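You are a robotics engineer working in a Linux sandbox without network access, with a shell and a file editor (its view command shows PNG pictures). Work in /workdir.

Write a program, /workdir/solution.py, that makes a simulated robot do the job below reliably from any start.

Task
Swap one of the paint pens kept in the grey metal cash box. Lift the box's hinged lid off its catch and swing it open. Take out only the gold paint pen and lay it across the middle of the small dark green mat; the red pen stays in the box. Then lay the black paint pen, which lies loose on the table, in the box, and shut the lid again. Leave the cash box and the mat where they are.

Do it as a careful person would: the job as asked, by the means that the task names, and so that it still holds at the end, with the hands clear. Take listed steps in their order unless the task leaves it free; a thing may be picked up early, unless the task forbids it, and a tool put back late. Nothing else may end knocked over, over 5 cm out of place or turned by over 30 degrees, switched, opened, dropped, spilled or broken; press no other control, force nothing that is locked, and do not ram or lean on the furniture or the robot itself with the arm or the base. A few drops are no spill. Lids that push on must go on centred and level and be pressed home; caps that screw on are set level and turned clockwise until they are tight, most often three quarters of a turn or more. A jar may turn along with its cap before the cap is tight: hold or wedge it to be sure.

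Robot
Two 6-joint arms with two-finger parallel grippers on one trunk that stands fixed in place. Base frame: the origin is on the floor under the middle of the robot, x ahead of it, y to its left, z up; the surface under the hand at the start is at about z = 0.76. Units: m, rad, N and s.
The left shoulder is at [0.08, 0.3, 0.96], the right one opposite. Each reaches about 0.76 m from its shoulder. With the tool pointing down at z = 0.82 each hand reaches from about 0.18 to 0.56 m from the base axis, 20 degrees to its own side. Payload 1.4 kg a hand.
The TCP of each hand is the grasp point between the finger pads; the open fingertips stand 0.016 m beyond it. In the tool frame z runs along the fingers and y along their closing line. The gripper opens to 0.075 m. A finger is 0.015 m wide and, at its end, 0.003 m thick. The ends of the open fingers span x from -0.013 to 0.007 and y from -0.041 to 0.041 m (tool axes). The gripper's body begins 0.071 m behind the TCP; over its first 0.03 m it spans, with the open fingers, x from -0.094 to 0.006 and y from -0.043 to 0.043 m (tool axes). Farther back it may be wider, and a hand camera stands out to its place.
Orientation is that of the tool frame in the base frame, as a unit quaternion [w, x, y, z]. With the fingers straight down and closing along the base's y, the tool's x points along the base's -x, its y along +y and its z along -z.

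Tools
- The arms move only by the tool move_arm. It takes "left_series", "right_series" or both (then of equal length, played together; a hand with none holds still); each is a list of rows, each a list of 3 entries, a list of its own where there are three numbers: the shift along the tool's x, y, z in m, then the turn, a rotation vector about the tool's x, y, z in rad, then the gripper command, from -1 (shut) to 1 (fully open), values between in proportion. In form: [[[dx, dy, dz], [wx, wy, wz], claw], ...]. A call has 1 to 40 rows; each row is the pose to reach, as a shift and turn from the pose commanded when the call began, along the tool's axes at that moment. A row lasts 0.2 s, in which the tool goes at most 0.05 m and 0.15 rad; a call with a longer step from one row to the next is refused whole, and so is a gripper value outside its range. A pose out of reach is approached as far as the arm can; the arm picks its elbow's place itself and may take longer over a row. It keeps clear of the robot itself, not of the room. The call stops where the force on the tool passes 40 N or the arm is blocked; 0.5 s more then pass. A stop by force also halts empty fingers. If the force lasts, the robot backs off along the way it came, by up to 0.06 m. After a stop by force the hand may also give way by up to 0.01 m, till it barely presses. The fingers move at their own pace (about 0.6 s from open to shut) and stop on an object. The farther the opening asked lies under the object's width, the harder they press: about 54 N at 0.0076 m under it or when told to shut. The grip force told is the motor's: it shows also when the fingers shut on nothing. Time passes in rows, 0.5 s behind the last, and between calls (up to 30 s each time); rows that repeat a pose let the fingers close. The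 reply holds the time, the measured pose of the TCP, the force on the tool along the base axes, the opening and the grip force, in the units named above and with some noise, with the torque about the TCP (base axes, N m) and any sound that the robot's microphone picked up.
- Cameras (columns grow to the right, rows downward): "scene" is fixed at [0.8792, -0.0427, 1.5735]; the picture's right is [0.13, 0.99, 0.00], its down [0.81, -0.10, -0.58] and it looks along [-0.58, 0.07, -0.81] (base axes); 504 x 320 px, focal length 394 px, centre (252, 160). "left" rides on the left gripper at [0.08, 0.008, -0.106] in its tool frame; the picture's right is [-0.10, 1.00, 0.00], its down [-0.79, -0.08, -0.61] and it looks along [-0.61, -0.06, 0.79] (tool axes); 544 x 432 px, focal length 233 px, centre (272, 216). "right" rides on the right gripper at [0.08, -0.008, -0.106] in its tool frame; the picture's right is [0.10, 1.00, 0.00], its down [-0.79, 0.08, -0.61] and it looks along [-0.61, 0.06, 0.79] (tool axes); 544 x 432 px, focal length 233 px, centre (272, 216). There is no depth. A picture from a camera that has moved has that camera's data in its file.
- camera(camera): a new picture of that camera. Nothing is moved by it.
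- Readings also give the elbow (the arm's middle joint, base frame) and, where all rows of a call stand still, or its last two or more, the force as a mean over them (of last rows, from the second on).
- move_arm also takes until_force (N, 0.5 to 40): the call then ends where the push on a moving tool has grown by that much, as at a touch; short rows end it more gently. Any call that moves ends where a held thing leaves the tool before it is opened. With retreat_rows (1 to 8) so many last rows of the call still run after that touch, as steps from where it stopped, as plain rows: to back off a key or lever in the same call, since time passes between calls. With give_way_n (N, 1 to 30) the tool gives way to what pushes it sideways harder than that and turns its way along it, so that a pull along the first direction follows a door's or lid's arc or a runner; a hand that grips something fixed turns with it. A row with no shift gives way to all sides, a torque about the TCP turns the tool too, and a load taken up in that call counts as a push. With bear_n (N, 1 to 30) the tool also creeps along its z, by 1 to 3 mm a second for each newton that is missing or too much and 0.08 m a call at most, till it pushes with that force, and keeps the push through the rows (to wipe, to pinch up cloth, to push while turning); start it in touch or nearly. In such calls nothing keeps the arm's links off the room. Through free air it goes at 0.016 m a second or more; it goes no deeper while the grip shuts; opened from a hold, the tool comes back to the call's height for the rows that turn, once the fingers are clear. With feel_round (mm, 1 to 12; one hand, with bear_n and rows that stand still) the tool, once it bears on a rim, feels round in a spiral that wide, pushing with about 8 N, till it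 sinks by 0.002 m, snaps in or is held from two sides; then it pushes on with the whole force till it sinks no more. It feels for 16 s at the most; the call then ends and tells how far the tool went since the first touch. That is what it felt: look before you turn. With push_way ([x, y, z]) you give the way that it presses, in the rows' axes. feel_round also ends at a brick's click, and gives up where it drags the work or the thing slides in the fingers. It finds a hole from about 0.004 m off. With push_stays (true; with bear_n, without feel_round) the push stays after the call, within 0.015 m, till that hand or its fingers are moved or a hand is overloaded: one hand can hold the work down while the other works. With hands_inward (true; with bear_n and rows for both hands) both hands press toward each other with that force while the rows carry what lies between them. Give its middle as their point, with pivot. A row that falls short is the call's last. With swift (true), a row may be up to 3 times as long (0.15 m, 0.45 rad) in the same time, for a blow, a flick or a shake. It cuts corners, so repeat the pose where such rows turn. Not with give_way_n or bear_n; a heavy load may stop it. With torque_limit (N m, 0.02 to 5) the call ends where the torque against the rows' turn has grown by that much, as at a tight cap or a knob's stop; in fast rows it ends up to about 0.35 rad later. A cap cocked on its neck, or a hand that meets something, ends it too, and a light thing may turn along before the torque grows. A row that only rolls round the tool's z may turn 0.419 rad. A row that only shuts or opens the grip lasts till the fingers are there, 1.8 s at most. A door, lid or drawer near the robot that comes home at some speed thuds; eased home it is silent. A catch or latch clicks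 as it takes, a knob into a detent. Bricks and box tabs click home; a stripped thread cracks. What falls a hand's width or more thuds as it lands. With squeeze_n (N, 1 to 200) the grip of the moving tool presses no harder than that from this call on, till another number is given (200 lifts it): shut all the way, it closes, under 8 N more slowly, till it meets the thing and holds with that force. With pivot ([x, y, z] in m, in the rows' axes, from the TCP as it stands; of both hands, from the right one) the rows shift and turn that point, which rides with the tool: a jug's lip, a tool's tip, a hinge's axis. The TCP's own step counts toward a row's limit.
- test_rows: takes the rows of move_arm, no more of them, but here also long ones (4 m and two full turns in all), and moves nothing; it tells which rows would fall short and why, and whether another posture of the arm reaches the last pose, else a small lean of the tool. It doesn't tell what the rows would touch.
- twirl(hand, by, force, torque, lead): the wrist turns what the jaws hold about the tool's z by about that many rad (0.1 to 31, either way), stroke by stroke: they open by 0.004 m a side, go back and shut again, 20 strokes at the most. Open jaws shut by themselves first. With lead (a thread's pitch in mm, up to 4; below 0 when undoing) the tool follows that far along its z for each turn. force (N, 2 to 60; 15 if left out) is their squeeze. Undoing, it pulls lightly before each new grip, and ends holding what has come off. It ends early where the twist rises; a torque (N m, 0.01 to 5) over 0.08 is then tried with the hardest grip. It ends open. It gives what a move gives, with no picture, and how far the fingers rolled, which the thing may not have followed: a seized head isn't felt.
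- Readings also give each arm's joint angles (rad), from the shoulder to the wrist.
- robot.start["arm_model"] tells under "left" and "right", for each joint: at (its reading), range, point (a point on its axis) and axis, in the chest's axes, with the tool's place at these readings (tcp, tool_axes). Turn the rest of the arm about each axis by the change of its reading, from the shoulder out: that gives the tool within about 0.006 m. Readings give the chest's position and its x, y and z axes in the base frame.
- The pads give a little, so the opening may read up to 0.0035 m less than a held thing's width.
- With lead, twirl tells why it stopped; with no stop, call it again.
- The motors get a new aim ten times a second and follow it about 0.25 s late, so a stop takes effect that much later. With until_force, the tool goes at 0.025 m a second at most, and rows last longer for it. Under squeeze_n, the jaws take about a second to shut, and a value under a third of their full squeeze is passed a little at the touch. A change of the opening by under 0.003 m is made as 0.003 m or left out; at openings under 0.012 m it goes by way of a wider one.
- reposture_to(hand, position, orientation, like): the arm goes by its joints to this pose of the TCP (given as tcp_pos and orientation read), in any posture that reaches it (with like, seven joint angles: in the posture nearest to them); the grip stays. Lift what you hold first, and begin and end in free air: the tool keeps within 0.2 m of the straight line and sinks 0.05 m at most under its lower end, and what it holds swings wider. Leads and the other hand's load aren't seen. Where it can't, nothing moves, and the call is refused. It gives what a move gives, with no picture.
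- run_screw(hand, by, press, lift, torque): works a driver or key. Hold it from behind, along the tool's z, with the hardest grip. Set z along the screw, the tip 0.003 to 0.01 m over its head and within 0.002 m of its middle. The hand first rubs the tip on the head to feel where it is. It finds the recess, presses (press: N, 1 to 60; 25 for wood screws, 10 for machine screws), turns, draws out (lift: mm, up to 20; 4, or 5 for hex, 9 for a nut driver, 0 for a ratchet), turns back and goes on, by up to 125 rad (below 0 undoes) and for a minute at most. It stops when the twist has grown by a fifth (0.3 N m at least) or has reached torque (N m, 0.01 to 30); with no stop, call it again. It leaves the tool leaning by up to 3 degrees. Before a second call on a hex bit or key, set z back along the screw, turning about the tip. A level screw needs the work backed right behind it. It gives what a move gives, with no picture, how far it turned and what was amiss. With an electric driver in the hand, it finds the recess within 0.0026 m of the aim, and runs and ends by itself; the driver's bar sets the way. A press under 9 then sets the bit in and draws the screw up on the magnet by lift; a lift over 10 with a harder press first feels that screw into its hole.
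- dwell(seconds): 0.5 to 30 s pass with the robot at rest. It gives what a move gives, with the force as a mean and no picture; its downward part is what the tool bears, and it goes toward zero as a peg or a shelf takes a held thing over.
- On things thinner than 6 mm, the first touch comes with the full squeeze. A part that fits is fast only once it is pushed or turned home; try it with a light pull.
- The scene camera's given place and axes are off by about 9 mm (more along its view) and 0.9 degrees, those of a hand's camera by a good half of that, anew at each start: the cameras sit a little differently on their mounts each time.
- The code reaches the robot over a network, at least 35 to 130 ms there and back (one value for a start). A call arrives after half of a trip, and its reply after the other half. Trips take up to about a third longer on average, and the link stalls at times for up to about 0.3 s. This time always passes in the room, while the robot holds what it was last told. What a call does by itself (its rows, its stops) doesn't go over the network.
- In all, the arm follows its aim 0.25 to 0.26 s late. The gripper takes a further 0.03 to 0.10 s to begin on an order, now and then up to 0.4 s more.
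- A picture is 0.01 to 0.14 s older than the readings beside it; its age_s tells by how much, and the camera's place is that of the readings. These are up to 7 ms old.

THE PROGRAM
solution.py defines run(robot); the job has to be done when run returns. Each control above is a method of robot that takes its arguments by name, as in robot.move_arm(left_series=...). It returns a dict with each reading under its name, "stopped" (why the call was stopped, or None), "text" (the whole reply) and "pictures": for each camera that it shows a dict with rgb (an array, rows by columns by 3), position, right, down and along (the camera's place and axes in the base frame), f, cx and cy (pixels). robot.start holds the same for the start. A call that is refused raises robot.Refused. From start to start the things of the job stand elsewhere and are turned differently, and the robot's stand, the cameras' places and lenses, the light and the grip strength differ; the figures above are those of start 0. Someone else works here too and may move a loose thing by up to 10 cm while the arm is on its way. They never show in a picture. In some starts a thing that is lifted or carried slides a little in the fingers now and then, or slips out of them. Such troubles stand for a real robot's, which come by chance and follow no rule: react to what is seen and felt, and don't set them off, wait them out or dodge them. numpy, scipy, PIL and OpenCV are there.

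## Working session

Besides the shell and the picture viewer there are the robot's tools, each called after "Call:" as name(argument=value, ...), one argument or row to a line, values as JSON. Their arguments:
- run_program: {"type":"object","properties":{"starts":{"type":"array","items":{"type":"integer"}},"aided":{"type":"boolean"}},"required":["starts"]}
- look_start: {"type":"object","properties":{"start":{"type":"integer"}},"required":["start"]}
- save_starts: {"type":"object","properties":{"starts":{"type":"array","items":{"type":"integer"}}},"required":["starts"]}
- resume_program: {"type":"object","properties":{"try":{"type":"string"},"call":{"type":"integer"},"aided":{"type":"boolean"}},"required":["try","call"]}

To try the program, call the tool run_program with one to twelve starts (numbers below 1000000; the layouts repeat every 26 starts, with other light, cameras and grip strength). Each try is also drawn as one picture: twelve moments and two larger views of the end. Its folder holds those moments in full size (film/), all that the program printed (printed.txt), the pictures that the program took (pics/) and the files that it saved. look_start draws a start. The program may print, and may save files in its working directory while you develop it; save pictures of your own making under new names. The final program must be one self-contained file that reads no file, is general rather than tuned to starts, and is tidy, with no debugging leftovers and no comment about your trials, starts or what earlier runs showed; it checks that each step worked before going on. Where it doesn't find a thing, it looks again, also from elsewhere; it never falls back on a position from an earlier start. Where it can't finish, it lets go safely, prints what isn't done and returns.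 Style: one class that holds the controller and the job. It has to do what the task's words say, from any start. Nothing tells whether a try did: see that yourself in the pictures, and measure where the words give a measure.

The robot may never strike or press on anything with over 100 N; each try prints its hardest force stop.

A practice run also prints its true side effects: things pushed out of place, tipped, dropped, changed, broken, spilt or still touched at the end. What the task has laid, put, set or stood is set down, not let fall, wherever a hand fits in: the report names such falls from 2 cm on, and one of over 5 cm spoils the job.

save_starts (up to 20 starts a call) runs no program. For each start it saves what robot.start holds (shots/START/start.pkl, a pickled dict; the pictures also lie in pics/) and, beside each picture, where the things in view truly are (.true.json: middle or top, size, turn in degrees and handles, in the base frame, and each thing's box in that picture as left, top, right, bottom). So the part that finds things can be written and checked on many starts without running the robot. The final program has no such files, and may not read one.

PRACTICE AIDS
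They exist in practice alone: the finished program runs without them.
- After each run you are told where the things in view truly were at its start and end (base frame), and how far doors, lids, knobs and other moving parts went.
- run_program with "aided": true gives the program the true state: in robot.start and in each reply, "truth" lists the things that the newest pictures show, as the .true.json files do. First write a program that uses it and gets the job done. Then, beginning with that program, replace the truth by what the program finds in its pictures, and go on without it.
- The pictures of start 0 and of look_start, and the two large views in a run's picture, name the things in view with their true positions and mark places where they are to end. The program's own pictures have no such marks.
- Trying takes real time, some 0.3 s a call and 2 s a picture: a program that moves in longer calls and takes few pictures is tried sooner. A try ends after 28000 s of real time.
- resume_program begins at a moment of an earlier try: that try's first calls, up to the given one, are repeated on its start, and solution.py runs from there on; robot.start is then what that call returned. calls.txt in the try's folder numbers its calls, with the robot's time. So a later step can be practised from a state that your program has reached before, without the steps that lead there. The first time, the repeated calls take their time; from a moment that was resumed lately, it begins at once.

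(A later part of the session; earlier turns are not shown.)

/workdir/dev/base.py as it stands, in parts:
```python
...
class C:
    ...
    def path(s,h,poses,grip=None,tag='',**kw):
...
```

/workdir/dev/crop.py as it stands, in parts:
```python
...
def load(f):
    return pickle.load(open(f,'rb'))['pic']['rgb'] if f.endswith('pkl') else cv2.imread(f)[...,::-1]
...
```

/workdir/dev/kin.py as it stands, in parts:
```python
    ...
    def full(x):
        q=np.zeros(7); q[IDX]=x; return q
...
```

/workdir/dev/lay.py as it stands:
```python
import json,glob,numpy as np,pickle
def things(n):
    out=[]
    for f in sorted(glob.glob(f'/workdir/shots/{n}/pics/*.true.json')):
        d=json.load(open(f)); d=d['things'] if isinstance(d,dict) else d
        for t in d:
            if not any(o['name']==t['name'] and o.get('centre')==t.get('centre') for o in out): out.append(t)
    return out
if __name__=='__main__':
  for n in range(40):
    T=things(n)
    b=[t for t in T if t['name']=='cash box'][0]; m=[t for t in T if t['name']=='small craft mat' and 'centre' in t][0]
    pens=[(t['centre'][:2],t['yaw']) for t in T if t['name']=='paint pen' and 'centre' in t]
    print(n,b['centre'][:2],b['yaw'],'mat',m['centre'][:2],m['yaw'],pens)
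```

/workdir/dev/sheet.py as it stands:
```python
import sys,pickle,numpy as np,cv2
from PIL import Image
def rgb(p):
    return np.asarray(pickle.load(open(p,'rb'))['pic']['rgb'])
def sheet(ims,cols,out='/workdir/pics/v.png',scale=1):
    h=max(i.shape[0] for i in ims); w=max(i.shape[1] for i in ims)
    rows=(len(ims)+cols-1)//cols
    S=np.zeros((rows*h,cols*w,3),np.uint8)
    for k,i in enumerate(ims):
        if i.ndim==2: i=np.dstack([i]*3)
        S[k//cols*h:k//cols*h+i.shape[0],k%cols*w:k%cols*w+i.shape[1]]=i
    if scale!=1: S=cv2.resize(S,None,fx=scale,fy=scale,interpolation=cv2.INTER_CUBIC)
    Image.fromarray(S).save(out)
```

View /workdir/pics/v.png

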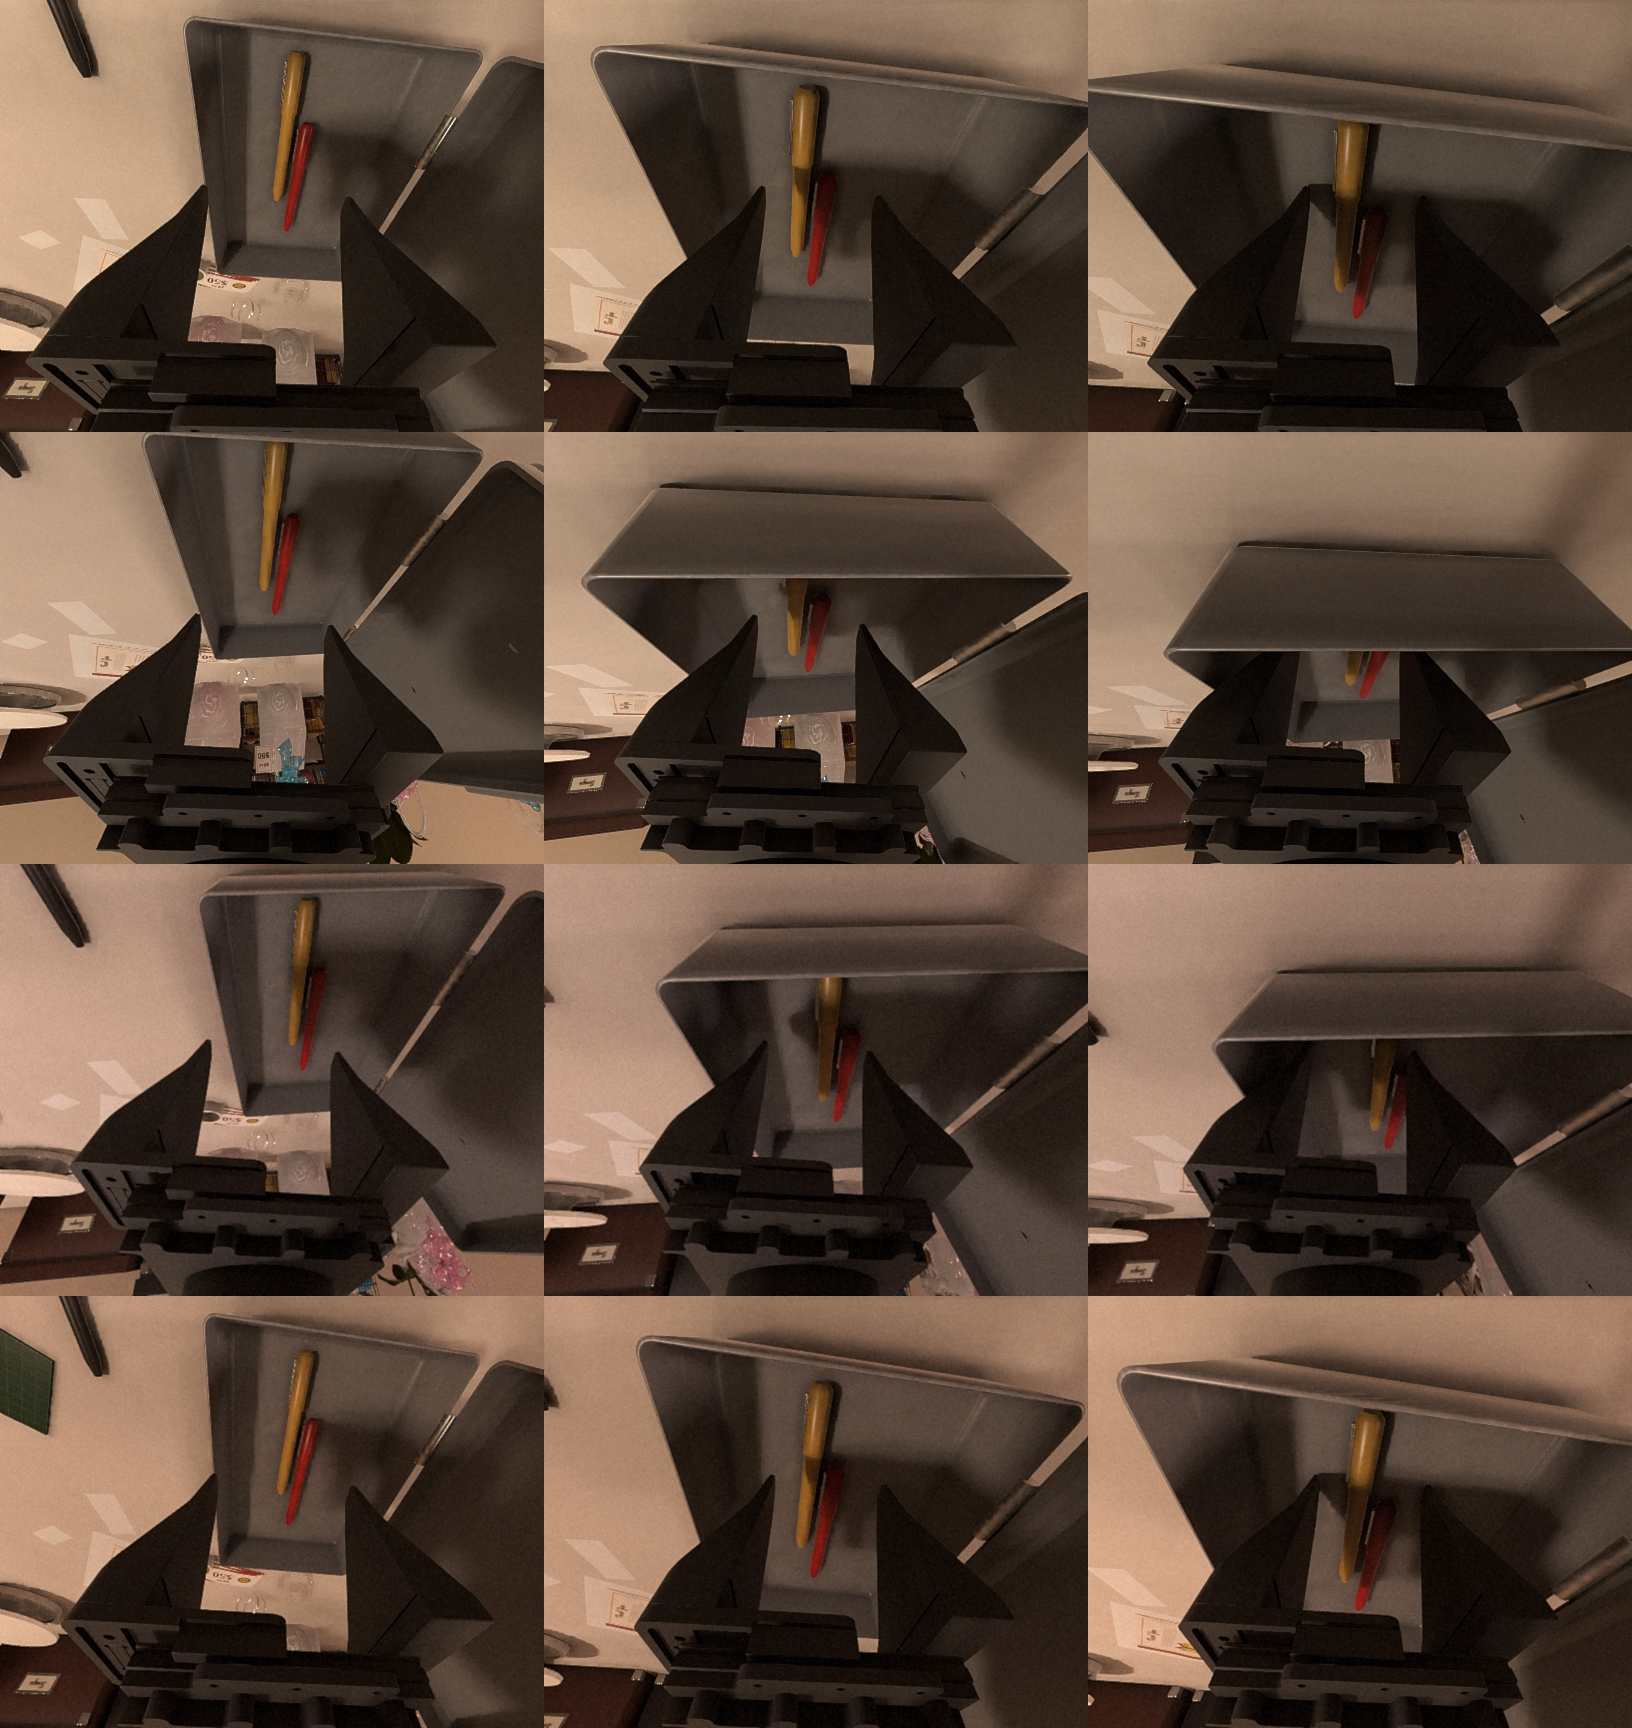

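```bash
cd /workdir; python dev/lay.py | head -27; cat > dev/orth.py <<'E'
import numpy as np,cv2,pickle
def start(n): return pickle.load(open(f'/workdir/shots/{n}/start.pkl','rb'))
def ortho(pic,z,x0,x1,y0,y1,res=0.001):
    xs=np.arange(x0,x1,res); ys=np.arange(y0,y1,res)
    P=np.stack([*np.meshgrid(xs,ys,indexing='ij'),np.full((len(xs),len(ys)),z)],-1)-pic['position']
    d=P@pic['along']; u=pic['cx']+pic['f']*(P@pic['right'])/d; v=pic['cy']+pic['f']*(P@pic['down'])/d
    return cv2.remap(np.asarray(pic['rgb']),(u-0.5).astype('f4'),(v-0.5).astype('f4'),cv2.INTER_LINEAR)
E
python - <<'E'
import sys; sys.path.insert(0,'/workdir/dev')
from sheet import *; from orth import *
ims=[np.asarray(start(n)['pictures']['scene']['rgb']) for n in range(12)]
sheet(ims,3)
E
```

```text
0 [0.52, 0.1] 0.0 mat [0.524, -0.116] 78.0 [([0.386, -0.08], -90.0), ([0.536, 0.1], -90.0)]
1 [0.52, 0.05] 0.0 mat [0.491, -0.358] -77.0 [([0.486, 0.033], -90.0), ([0.386, -0.13], -90.0)]
2 [0.52, 0.1] 0.0 mat [0.541, -0.217] -78.0 [([0.386, -0.08], -90.0)]
3 [0.47, 0.1] 0.0 mat [0.392, -0.227] 138.0 [([0.336, -0.08], -90.0)]
4 [0.47, 0.1] 0.0 mat [0.405, -0.153] -41.0 [([0.336, -0.08], -90.0)]
5 [0.52, 0.1] 0.0 mat [0.488, -0.258] 159.0 [([0.386, -0.08], -90.0)]
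6 [0.52, 0.1] 0.0 mat [0.502, -0.219] -148.0 [([0.386, -0.08], -90.0)]
7 [0.52, 0.1] 0.0 mat [0.529, -0.119] -67.0 [([0.386, -0.08], -90.0)]
8 [0.47, 0.1] 0.0 mat [0.474, -0.069] -46.0 [([0.336, -0.08], -90.0)]
9 [0.47, 0.05] 0.0 mat [0.437, -0.3] -70.0 [([0.336, -0.13], -90.0)]
10 [0.47, 0.05] 0.0 mat [0.414, -0.207] -32.0 [([0.336, -0.13], -90.0)]
11 [0.47, 0.1] 0.0 mat [0.465, -0.062] 30.0 [([0.336, -0.08], -90.0)]
12 [0.52, 0.1] 0.0 mat [0.52, -0.315] -142.0 [([0.386, -0.08], -90.0)]
13 [0.47, 0.05] 0.0 mat [0.467, -0.333] -62.0 [([0.336, -0.13], -90.0)]
14 [0.47, 0.1] 0.0 mat [0.484, -0.205] 11.0 [([0.336, -0.08], -90.0), ([0.486, 0.1], -90.0)]
15 [0.47, 0.15] 0.0 mat [0.411, -0.136] 83.0 [([0.336, -0.03], -90.0)]
16 [0.47, 0.1] 0.0 mat [0.363, -0.216] 165.0 [([0.336, -0.08], -90.0)]
17 [0.52, 0.1] 0.0 mat [0.437, -0.218] 64.0 [([0.386, -0.08], -90.0), ([0.536, 0.1], -90.0)]
18 [0.52, 0.15] 0.0 mat [0.393, -0.121] -96.0 [([0.386, -0.03], -90.0)]
19 [0.52, 0.05] 0.0 mat [0.526, -0.148] -37.0 [([0.486, 0.033], -90.0), ([0.386, -0.13], -90.0)]
20 [0.47, 0.15] 0.0 mat [0.457, -0.002] -88.0 [([0.336, -0.03], -90.0)]
21 [0.47, 0.05] 0.0 mat [0.469, -0.181] -27.0 [([0.436, 0.033], -90.0), ([0.336, -0.13], -90.0)]
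22 [0.52, 0.05] 0.0 mat [0.434, -0.24] -35.0 [([0.486, 0.033], -90.0), ([0.386, -0.13], -90.0)]
23 [0.47, 0.15] 0.0 mat [0.406, -0.133] -153.0 [([0.336, -0.03], -90.0)]
24 [0.47, 0.15] 0.0 mat [0.416, -0.229] 122.0 [([0.336, -0.03], -90.0)]
25 [0.57, 0.05] 0.0 mat [0.575, -0.329] 12.0 [([0.536, 0.033], -90.0), ([0.436, -0.13], -90.0)]
26 [0.52, 0.1] 0.0 mat [0.524, -0.116] 78.0 [([0.386, -0.08], -90.0), ([0.536, 0.1], -90.0)]
```

View /workdir/pics/v.png

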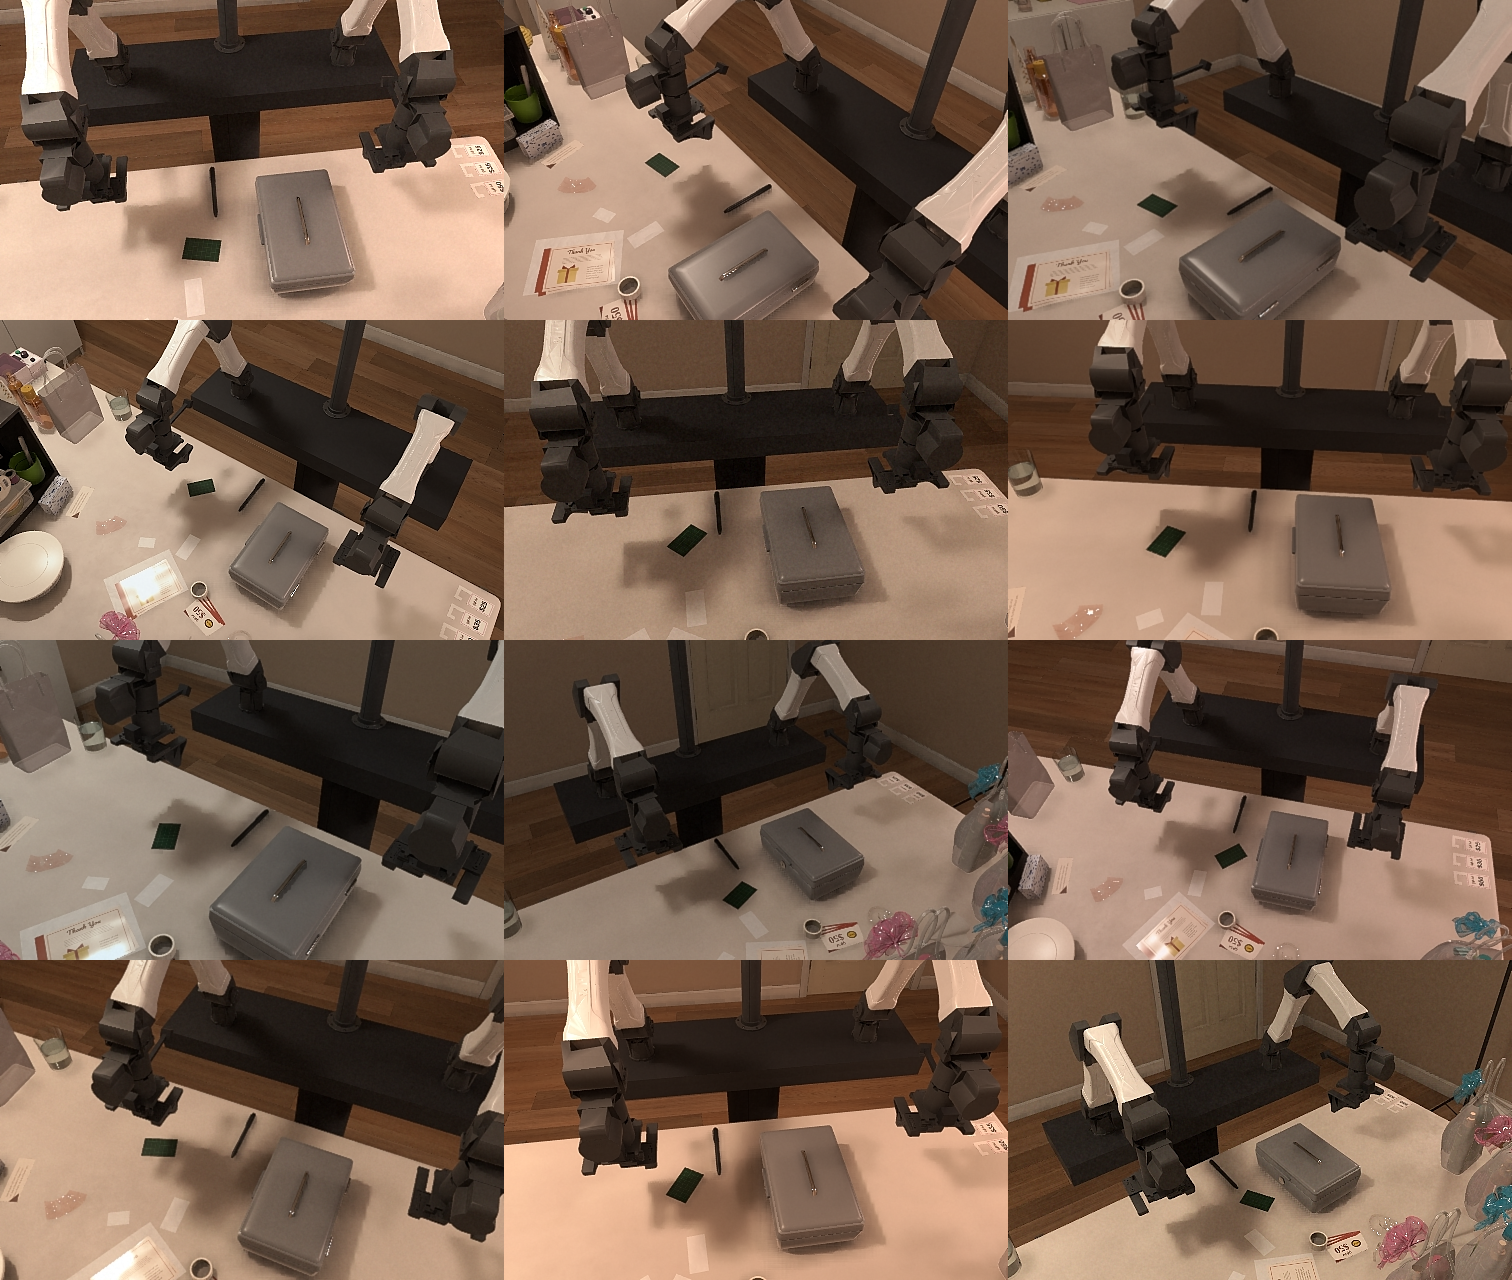

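```bash
cd /workdir; python - <<'E'
import sys; sys.path.insert(0,'/workdir/dev')
from sheet import *; from orth import *
ims=[]
for n in range(0,20):
    pic=start(n)['pictures']['scene']
    o=ortho(pic,0.76,0.25,0.75,-0.45,0.35,0.002).astype('f4')
    ref=np.median(o[40:150].reshape(-1,3),0)
    im=cv2.GaussianBlur(np.asarray(pic['rgb']).astype('f4'),(0,0),1.0)
    L=np.log(im+4)-np.log(ref+4)
    c=L[...,2]-L[...,0]
    ims.append(np.clip(128+c*400,0,255).astype('u1'))
    print(n,ref,end='; ')
sheet(ims,4,scale=0.8)
E
```

```text
0 [178. 145. 122.]; 1 [121.  99.  86.]; 2 [124. 100.  83.]; 3 [135. 113.  98.]; 4 [132. 105.  86.]; 5 [148. 116.  94.]; 6 [115. 100.  87.]; 7 [116.  97.  83.]; 8 [130. 102.  87.]; 9 [122.  98.  82.]; 10 [170. 128. 101.]; 11 [135. 110.  90.]; 12 [159. 128. 105.]; 13 [133. 108.  92.]; 14 [132. 105.  91.]; 15 [119.  96.  82.]; 16 [133. 102.  84.]; 17 [143. 109.  85.]; 18 [152. 124. 102.]; 19 [151. 124. 102.]; 
```

View /workdir/pics/v.png

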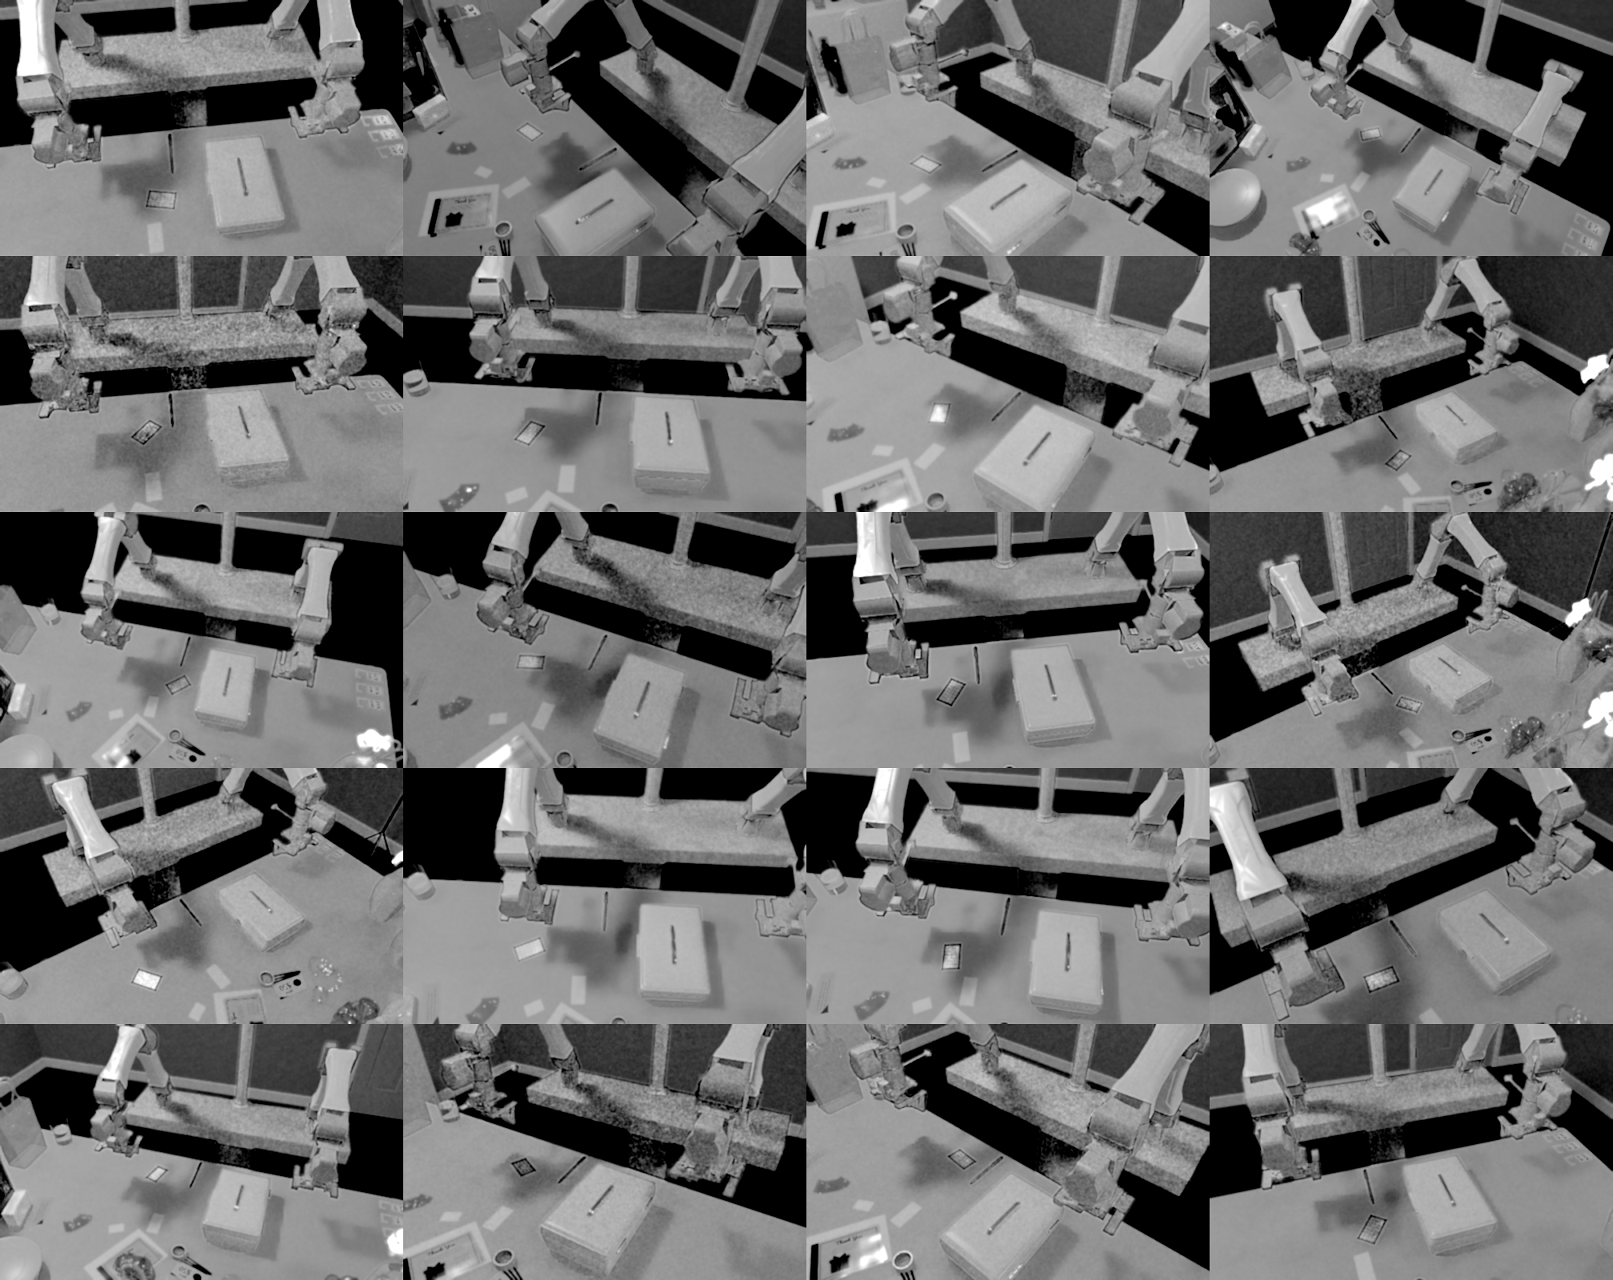

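```bash
cd /workdir; cat > dev/stat.py <<'E'
import sys; sys.path.insert(0,'/workdir/dev')
from sheet import *; from orth import *; from lay import things
np.set_printoptions(precision=2,suppress=True,linewidth=200)
def proj(pic,P):
    P=np.asarray(P)-pic['position']; d=P@pic['along']
    return np.stack([pic['cx']+pic['f']*(P@pic['right'])/d,pic['cy']+pic['f']*(P@pic['down'])/d],-1)
ims=[]
for f in ['042_start9/02_right','047_start18/04_right','047_start25/04_right','047_start10/02_right','047_start10/03_scene','047_start25/03_scene','047_start18/03_scene','042_start9/03_scene']:
    d=pickle.load(open(f'/workdir/runs/{f}.pkl','rb')); pic=d['pic']
    im=cv2.GaussianBlur(np.asarray(pic['rgb']).astype('f4'),(0,0),0.8)
    g=im[...,1]; lo,hi=np.percentile(g,[85,95]); ref=np.median(im[(g>lo)&(g<hi)],0)
    L=np.log(im+6)-np.log(ref+6)
    print(f,ref)
    ims.append(np.asarray(pic['rgb']))
    ims.append(np.clip(128+(L[...,2]-L[...,0]-0.12*L[...,1])*400,0,255).astype('u1'))
    ims.append(np.clip(128+(L[...,1]-L[...,2])*150,0,255).astype('u1'))
    ims.append(np.clip(128+(L[...,0]-L[...,1])*150,0,255).astype('u1'))
sheet(ims,4,scale=0.6)
E
python dev/stat.py 2>&1 | tail -20
```

```text
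042_start9/02_right [205.26 170.11 138.31]
047_start18/04_right [171.35 142.08 117.35]
047_start25/04_right [182.21 147.07 125.14]
047_start10/02_right [192.53 150.51 122.14]
047_start10/03_scene [239.   187.76 153.26]
047_start25/03_scene [166.43 139.44 121.14]
047_start18/03_scene [211.15 180.42 153.86]
042_start9/03_scene [204.77 170.12 142.24]
```

View /workdir/pics/v.png

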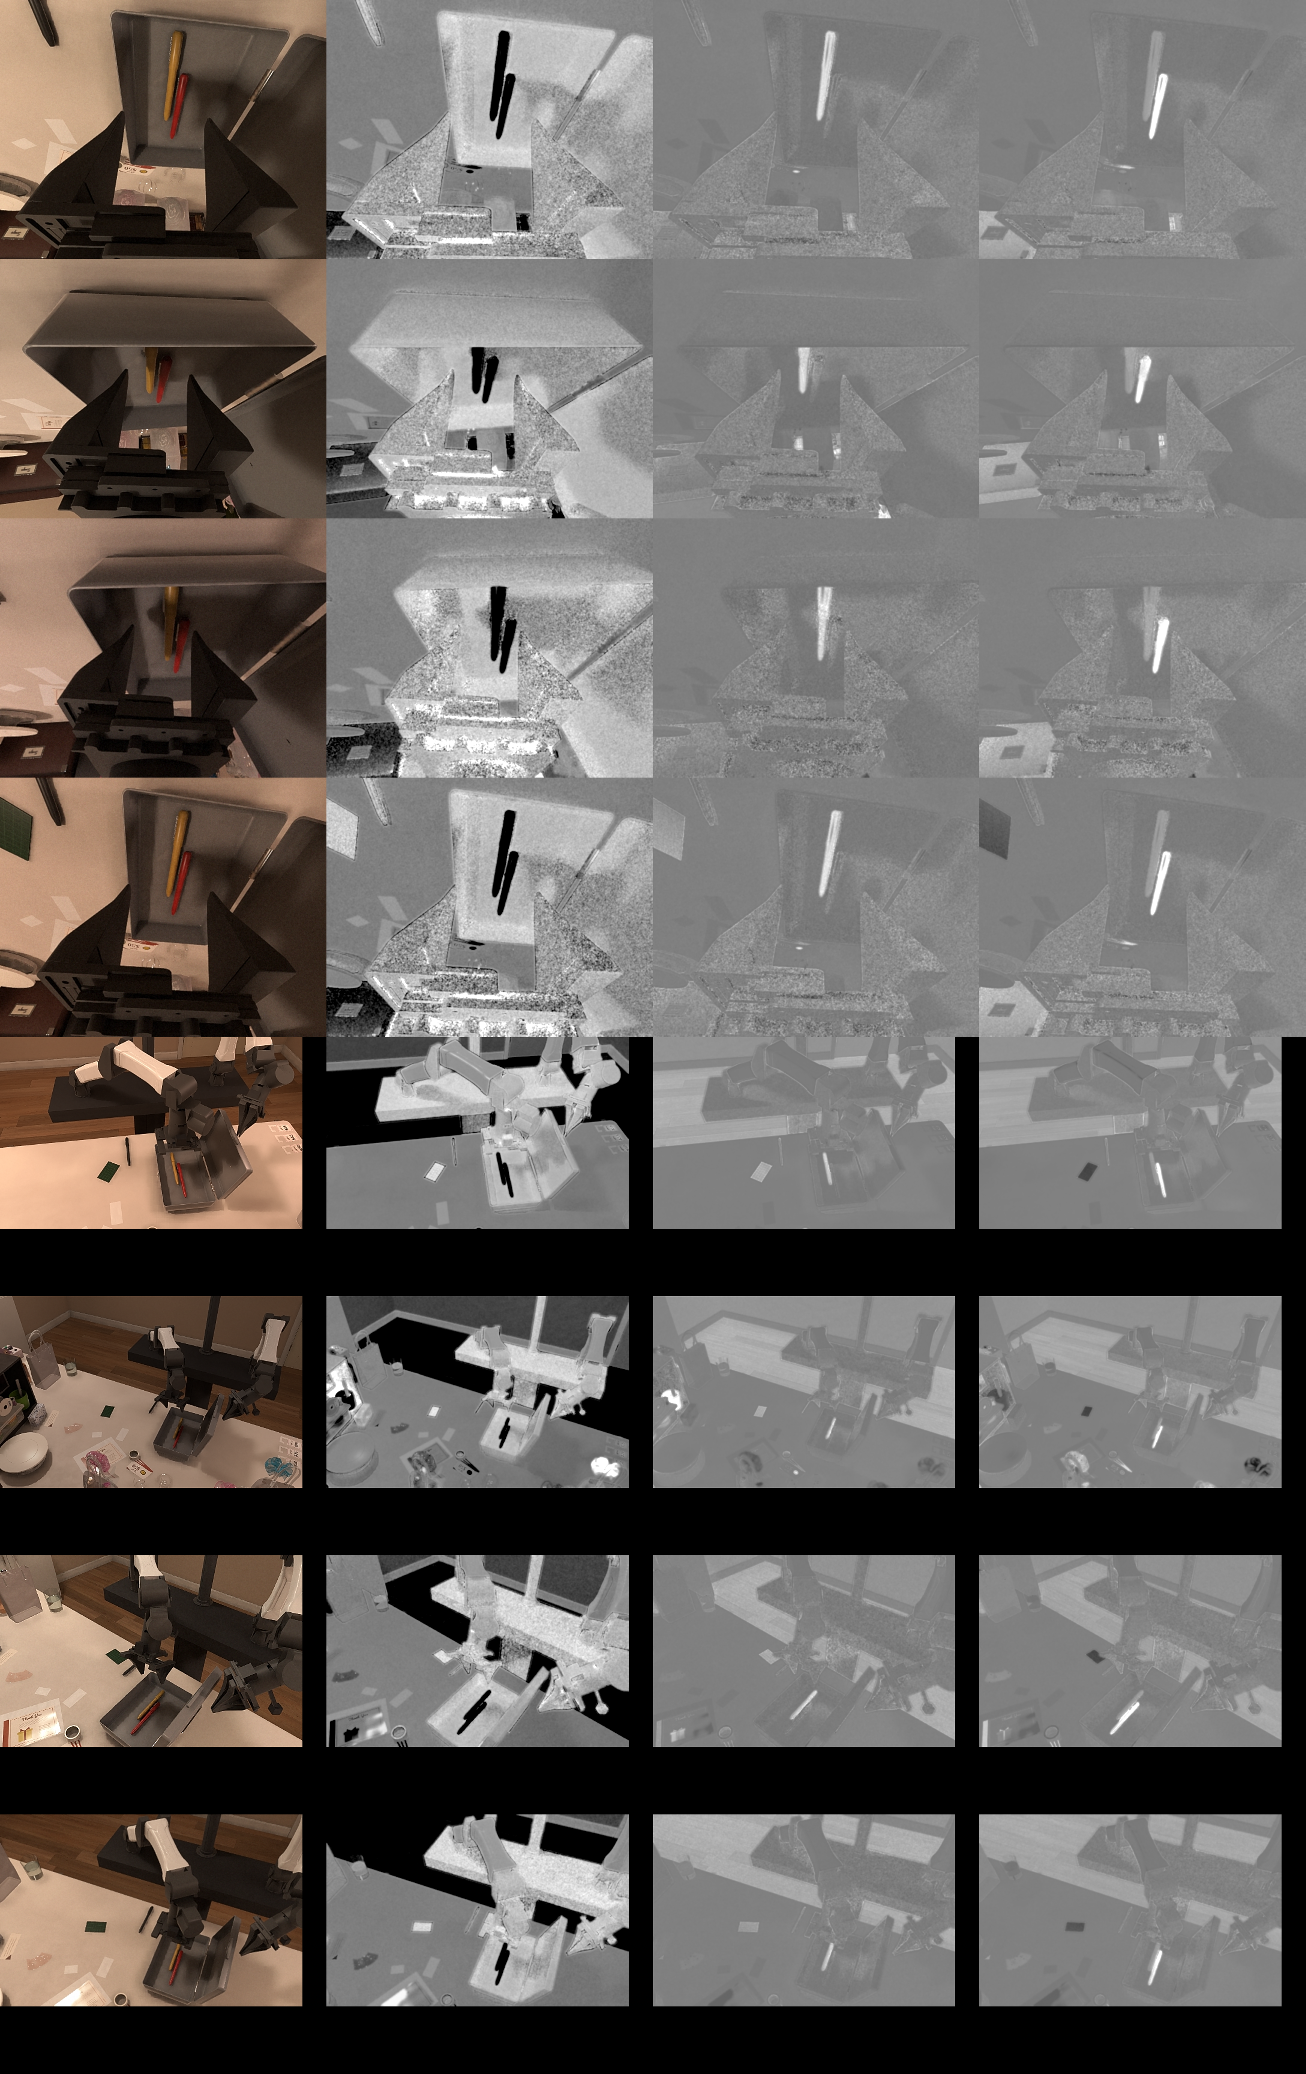

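```bash
cd /workdir/src; cat > /workdir/dev/vis.py <<'E'
import cv2, numpy as np
from scipy.spatial.transform import Rotation
TABLE=0.76
def turn(axis, degrees):
    return Rotation.from_euler(axis, degrees, degrees=True).as_matrix()

def slab(length, width, corner, levels):
    """Corner points of a rounded block, from levels of (height, inset)."""
    return np.array([[sx * (length / 2 - inset - dx), sy * (width / 2 - inset - dy), z]
                     for z, inset in levels for sx in (-1, 1) for sy in (-1, 1)
                     for dx, dy in ((0, corner), (0.3 * corner, 0.3 * corner), (corner, 0))])

BODY = slab(0.25, 0.168, 0.012, [(0, 0.003), (0.006, 0), (0.053, 0)])
LID = slab(0.254, 0.174, 0.014, [(0.054, 0), (0.07, 0), (0.077, 0.004), (0.08, 0.012)])
MAT = slab(0.08, 0.05, 0, [(0.002, 0)])

def project(view, points):
    rays = points - view["position"]
    scale = view["f"] / np.maximum(rays @ view["along"], 0.01)
    return np.stack([view["cx"] - 0.5 + scale * (rays @ view["right"]),
                     view["cy"] - 0.5 + scale * (rays @ view["down"])], -1)

def silhouette(view, solids):
    mask = np.zeros(view["rgb"].shape[:2], np.uint8)
    for corners in solids:
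        cv2.fillConvexPoly(mask, cv2.convexHull(np.int32(16 * project(view, corners))), 1, shift=4)
    return mask > 0

def evidence(view, colour):
    image = cv2.GaussianBlur(np.float32(view["rgb"]), (0, 0), 0.8) + 6
    low, high = np.percentile(image[..., 1], [75, 92])
    table = np.median(image[(image[..., 1] >= low) & (image[..., 1] <= high)], axis=0)
    red, green, blue = np.moveaxis(np.log(image / table), 2, 0)
    lit = np.clip((green + 1.35) / 0.3, 0, 1)
    score = {"grey": lit * np.clip((blue - red - 0.12 * green - 0.085) / 0.05, -1, 1),
             "green": (green - red - 0.2) / 0.12,
             "gold": (green - blue - 0.35) / 0.15,
             "red": (red - green - 0.55) / 0.2,
             "black": np.minimum((-green - 1.1) / 0.3, (0.3 - abs(green - red)) / 0.1)}[colour]
    return np.float32(np.clip(score, -1, 1))

def from_above(view, score, centre, reach, pitch):
    steps = np.arange(-reach, reach, pitch)
    points = centre + np.stack(np.meshgrid(steps, steps, [0.0]), -1)[:, :, 0]
    return cv2.remap(score, np.float32(project(view, points)), None, cv2.INTER_LINEAR), points

def best_patch(view, score, centre, reach, length, width):
    pitch = width / 6 if length > 5 * width else length / 25
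    plan, points = from_above(view, score, centre, reach + length / 2, pitch)
    steps = np.arange(-round(0.7 * length / pitch), round(0.7 * length / pitch) + 1) * pitch
    x, y = np.meshgrid(steps, steps)
    near = np.linalg.norm(points - centre, axis=2) < reach
    best = (-np.inf,)
    for yaw in range(-90, 90, 5):
        c, s = np.cos(np.radians(yaw)), np.sin(np.radians(yaw))
        beyond = np.maximum(abs(c * x + s * y) - length / 2, abs(c * y - s * x) - width / 2)
        inside, around = beyond < 0, (beyond > 0.002) & (beyond < 0.002 + 0.1 * length)
        match = cv2.filter2D(plan, -1, np.float32(inside / inside.sum() - around / around.sum()) / 2)
        spot = np.unravel_index(np.argmax(np.where(near, match, -1)), match.shape)
        best = max(best, (match[spot], yaw, tuple(points[spot])))
    return best[0], np.array(best[2]), best[1]

def fit_outline(view, score, solids, centre, yaw):
    def covered(place):
        axes = turn("z", place[2])
        return score[silhouette(view, [solid @ axes.T + [*place[:2], centre[2]] for solid in solids])].sum()
    place = np.r_[centre[:2], yaw]
    most = covered(place)
    moves = np.r_[np.eye(3), -np.eye(3)] * [0.001, 0.001, 0.6]
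    for size in (8, 4, 2, 1, 0.5):
        while True:
            sums = [covered(place + size * move) for move in moves]
            if max(sums) <= most:
                break
            most, place = max(sums), place + size * moves[np.argmax(sums)]
    return np.r_[place[:2], centre[2]], place[2]
E
cat > /workdir/dev/v1.py <<'E'
import sys,time; sys.path.insert(0,'/workdir/dev')
from sheet import *; from orth import start; from lay import things
from vis import *
np.set_printoptions(precision=1,suppress=True,linewidth=200)
ims=[];E=[]
for n in range(40):
    pic=start(n)['pictures']['scene']; T=things(n); t0=time.time()
    b=[t for t in T if t['name']=='cash box'][0]; m=[t for t in T if t['name']=='small craft mat' and 'centre' in t][0]
    s=evidence(pic,'grey')
    q,c,yaw=best_patch(pic,s,np.array([0.48,0.05,0.82]),0.3,0.27,0.19)
    c[2]=TABLE
    c,yaw=fit_outline(pic,s,[BODY,LID],c,yaw)
    g=evidence(pic,'green')
    qm,cm,ym=best_patch(pic,g,np.array([0.45,-0.15,0.762]),0.35,0.08,0.05); cm[2]=TABLE
    cm,ym=fit_outline(pic,g,[MAT],cm,ym)
    k=evidence(pic,'black')
    qk,ck,yk=best_patch(pic,k,np.array([0.42,-0.15,0.766]),0.3,0.138,0.012)
    eb=(c[:2]-b['centre'][:2])*1000; em=(cm[:2]-m['centre'][:2])*1000; ek=(ck[:2]-np.array(b['centre'][:2])+[0.139,0.18])*1000
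    E.append(np.r_[eb,yaw,em,(ym-m['yaw']+90)%180-90,ek,yk])
    print(n,'box %.2f'%q,eb,round(yaw,1),'mat %.2f'%qm,em,round(E[-1][5],1),'pen %.2f'%qk,ek,yk,round(time.time()-t0,2))
    im=np.dstack([np.uint8(128+127*s)]*3); im=np.asarray(pic['rgb']).copy()
    mask=silhouette(pic,[S@turn('z',yaw).T+c for S in (BODY,LID)])
    im=cv2.resize(im,None,fx=3,fy=3,interpolation=cv2.INTER_CUBIC)
    cv2.polylines(im,[cv2.convexHull(np.int32((project(pic,np.r_[BODY,LID]@turn('z',yaw).T+c)+0.5)*3))],True,(0,255,0),1)
    u,v=np.int32(project(pic,c+[0,0,0.04])*3); ims.append(im[max(0,v-200):v+200,max(0,u-260):u+260])
E=np.array(E); print(E.mean(0),E.std(0),np.abs(E).max(0))
sheet(ims[:12],3)
E
cd /workdir; python dev/v1.py
```

```text
0 box 0.77 [-9.8  1. ] 0.0 mat 0.59 [ 2.4 12. ] 3.0 pen 0.89 [6. 7.] 0 0.4
1 box 0.56 [14.2 20.6] 0.9 mat 0.56 [10.6 23.3] -10.0 pen 0.84 [12. 23.] 0 0.39
2 box 0.59 [ -1.7 -15. ] 11.8 mat 0.64 [27.8  5. ] -6.9 pen 0.90 [32.  7.] 0 0.39
3 box 0.61 [-20.8   3.8] 2.4 mat 0.54 [-12.5  14.2] 4.7 pen 0.89 [-8. 11.] 0 0.39
4 box 0.79 [-21.4  -4.8] -2.4 mat 0.74 [-23.8  -4.7] -1.7 pen 0.93 [-24.  -5.] 0 0.39
5 box 0.72 [-15.1  -3. ] 1.2 mat 0.75 [-12. -10.] -2.8 pen 0.91 [-14.  -5.] 0 0.37
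6 box 0.69 [-0.3  3. ] 3.9 mat 0.77 [2.8 5.4] 2.5 pen 0.95 [0. 5.] 0 0.37
7 box 0.80 [ 23.4 -23.4] -3.8 mat 0.68 [ 36.6 -15.8] 5.2 pen 0.83 [ 46. -17.] 0 0.39
8 box 0.75 [-11.8  -1. ] 1.2 mat 0.50 [-4.9  3. ] -3.4 pen 0.83 [-2.  7.] 0 0.37
9 box 0.67 [-9.3 -3. ] 2.4 mat 0.49 [10.2  6.4] -10.3 pen 0.73 [14.  3.] 0 0.37
10 box 0.73 [-22.6  -5.5] -1.2 mat 0.64 [-14.8  -9.8] 6.8 pen 0.80 [-18.  -9.] 0 0.38
11 box 0.77 [  2.8 -12.6] -1.4 mat 0.72 [ 6.  -8.8] -1.5 pen 0.87 [ 18. -11.] 0 0.38
12 box 0.78 [-3.8  9.5] -2.0 mat 0.85 [ 4.  -1.8] -2.8 pen 0.90 [4. 3.] 0 0.37
13 box 0.75 [-18.3   1. ] -1.2 mat 0.68 [-10.2   3. ] 6.8 pen 0.75 [-10.   5.] 0 0.36
14 box 0.73 [-9.  11.8] 1.2 mat 0.77 [ 7.2 13. ] -2.9 pen 0.91 [ 8. 15.] 0 0.36
15 box 0.69 [-11.8  21. ] -2.3 mat 0.79 [-2.2 12. ] 2.8 pen 0.81 [-2. 13.] 0 0.36
16 box 0.60 [-43.2  -4. ] 1.2 mat 0.66 [16.5  2.4] 6.0 pen 0.84 [20.  5.] 0 0.37
17 box 0.70 [-52.2 -25.1] 4.5 mat 0.51 [-37.4 -25.2] -2.8 pen 0.92 [-34. -19.] 0 0.37
18 box 0.57 [-18.6 -12.8] 3.3 mat 0.69 [ -0.7 -10.2] 3.6 pen 0.89 [-2. -7.] 0 0.37
19 box 0.82 [-22.6   5. ] -0.6 mat 0.74 [-8.4 -1.6] -2.6 pen 0.86 [-10.  -1.] 0 0.36
20 box 0.73 [-5.8 -4.6] 0.1 mat 0.84 [-0.2 -6.8] -4.4 pen 0.83 [-2. -9.] 0 0.36
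21 box 0.87 [-11.3   7.8] 0.0 mat 0.39 [-6.6  9. ] -0.3 pen 0.66 [-2.  9.] 0 0.37
22 box 0.64 [13.7  5.8] 0.0 mat 0.54 [12.7  2.7] 5.0 pen 0.87 [16.  7.] 0 0.37
23 box 0.81 [  3.  -36.2] 0.0 mat 0.61 [  9.2 -41. ] 7.8 pen 0.78 [  8. -39.] 0 0.36
24 box 0.69 [-29.1   5.5] 0.6 mat 0.59 [-23.5   5.8] 2.5 pen 0.76 [-20.   7.] 0 0.37
25 box 0.75 [8.  7.8] 3.6 mat 0.70 [6.3 9.8] -7.2 pen 0.88 [14. 11.] 0 0.36
26 box 0.35 [  0.2 -22.9] 6.7 mat 0.67 [ 12.8 -24.5] 4.8 pen 0.93 [ 12. -21.] 0 0.36
27 box 0.58 [14. -3.] 4.8 mat 0.47 [14.5 -7. ] -3.4 pen 0.75 [14. -3.] 0 0.38
28 box 0.60 [-11.8  -9.8] 4.8 mat 0.71 [5.4 3.4] -16.8 pen 0.89 [ 8. -3.] 0 0.39
29 box 0.70 [-3.  -6.3] 0.0 mat 0.65 [13.6 -5.8] 0.5 pen 0.87 [14. -5.] 0 0.42
30 box 0.58 [14.8  5. ] 6.0 mat 0.51 [16.1 13. ] 17.9 pen 0.89 [18. 11.] 0 0.41
31 box 0.61 [0.2 1. ] 4.8 mat 0.59 [2.  3.8] -7.8 pen 0.87 [4. 1.] 0 0.41
32 box 0.75 [-1.   7.8] 0.0 mat 0.70 [-3.2 11.8] 0.4 pen 0.87 [ 6. 15.] 0 0.42
33 box 0.63 [ 15.  -10.3] -0.6 mat 0.52 [ 17.4 -11.4] 1.6 pen 0.92 [ 18. -13.] 0 0.39
34 box 0.77 [-11.8   0.2] -3.8 mat 0.76 [-0.  -0.1] -7.9 pen 0.87 [ 6. -1.] 0 0.4
35 box 0.76 [-6.8 -4. ] -0.9 mat 0.80 [  3.8 -13. ] -0.2 pen 0.77 [  0. -11.] 0 0.43
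36 box 0.62 [-81.   -5.2] -0.3 mat 0.59 [-30.8   6.2] 8.0 pen 0.85 [-26.   5.] 0 0.4
37 box 0.59 [-21.   18.5] -5.0 mat 0.73 [4.6 8.4] 4.5 pen 0.88 [ 6. 11.] 0 0.4
38 box 0.53 [-21.9  -6. ] 4.8 mat 0.60 [-18.4  -3. ] -8.8 pen 0.94 [-20.  -3.] 0 0.4
39 box 0.70 [ -9.  -17.8] 3.6 mat 0.73 [12.2 -9.8] 7.4 pen 0.77 [ 12. -15.] 0 0.44
[-9.9 -2.5  1.2  1.1 -0.9 -0.1  3.1 -0.4  0. ] [19.1 12.1  3.2 14.9 12.3  6.5 15.8 11.9  0. ] [81.  36.2 11.8 37.4 41.  17.9 46.  39.   0. ]
```

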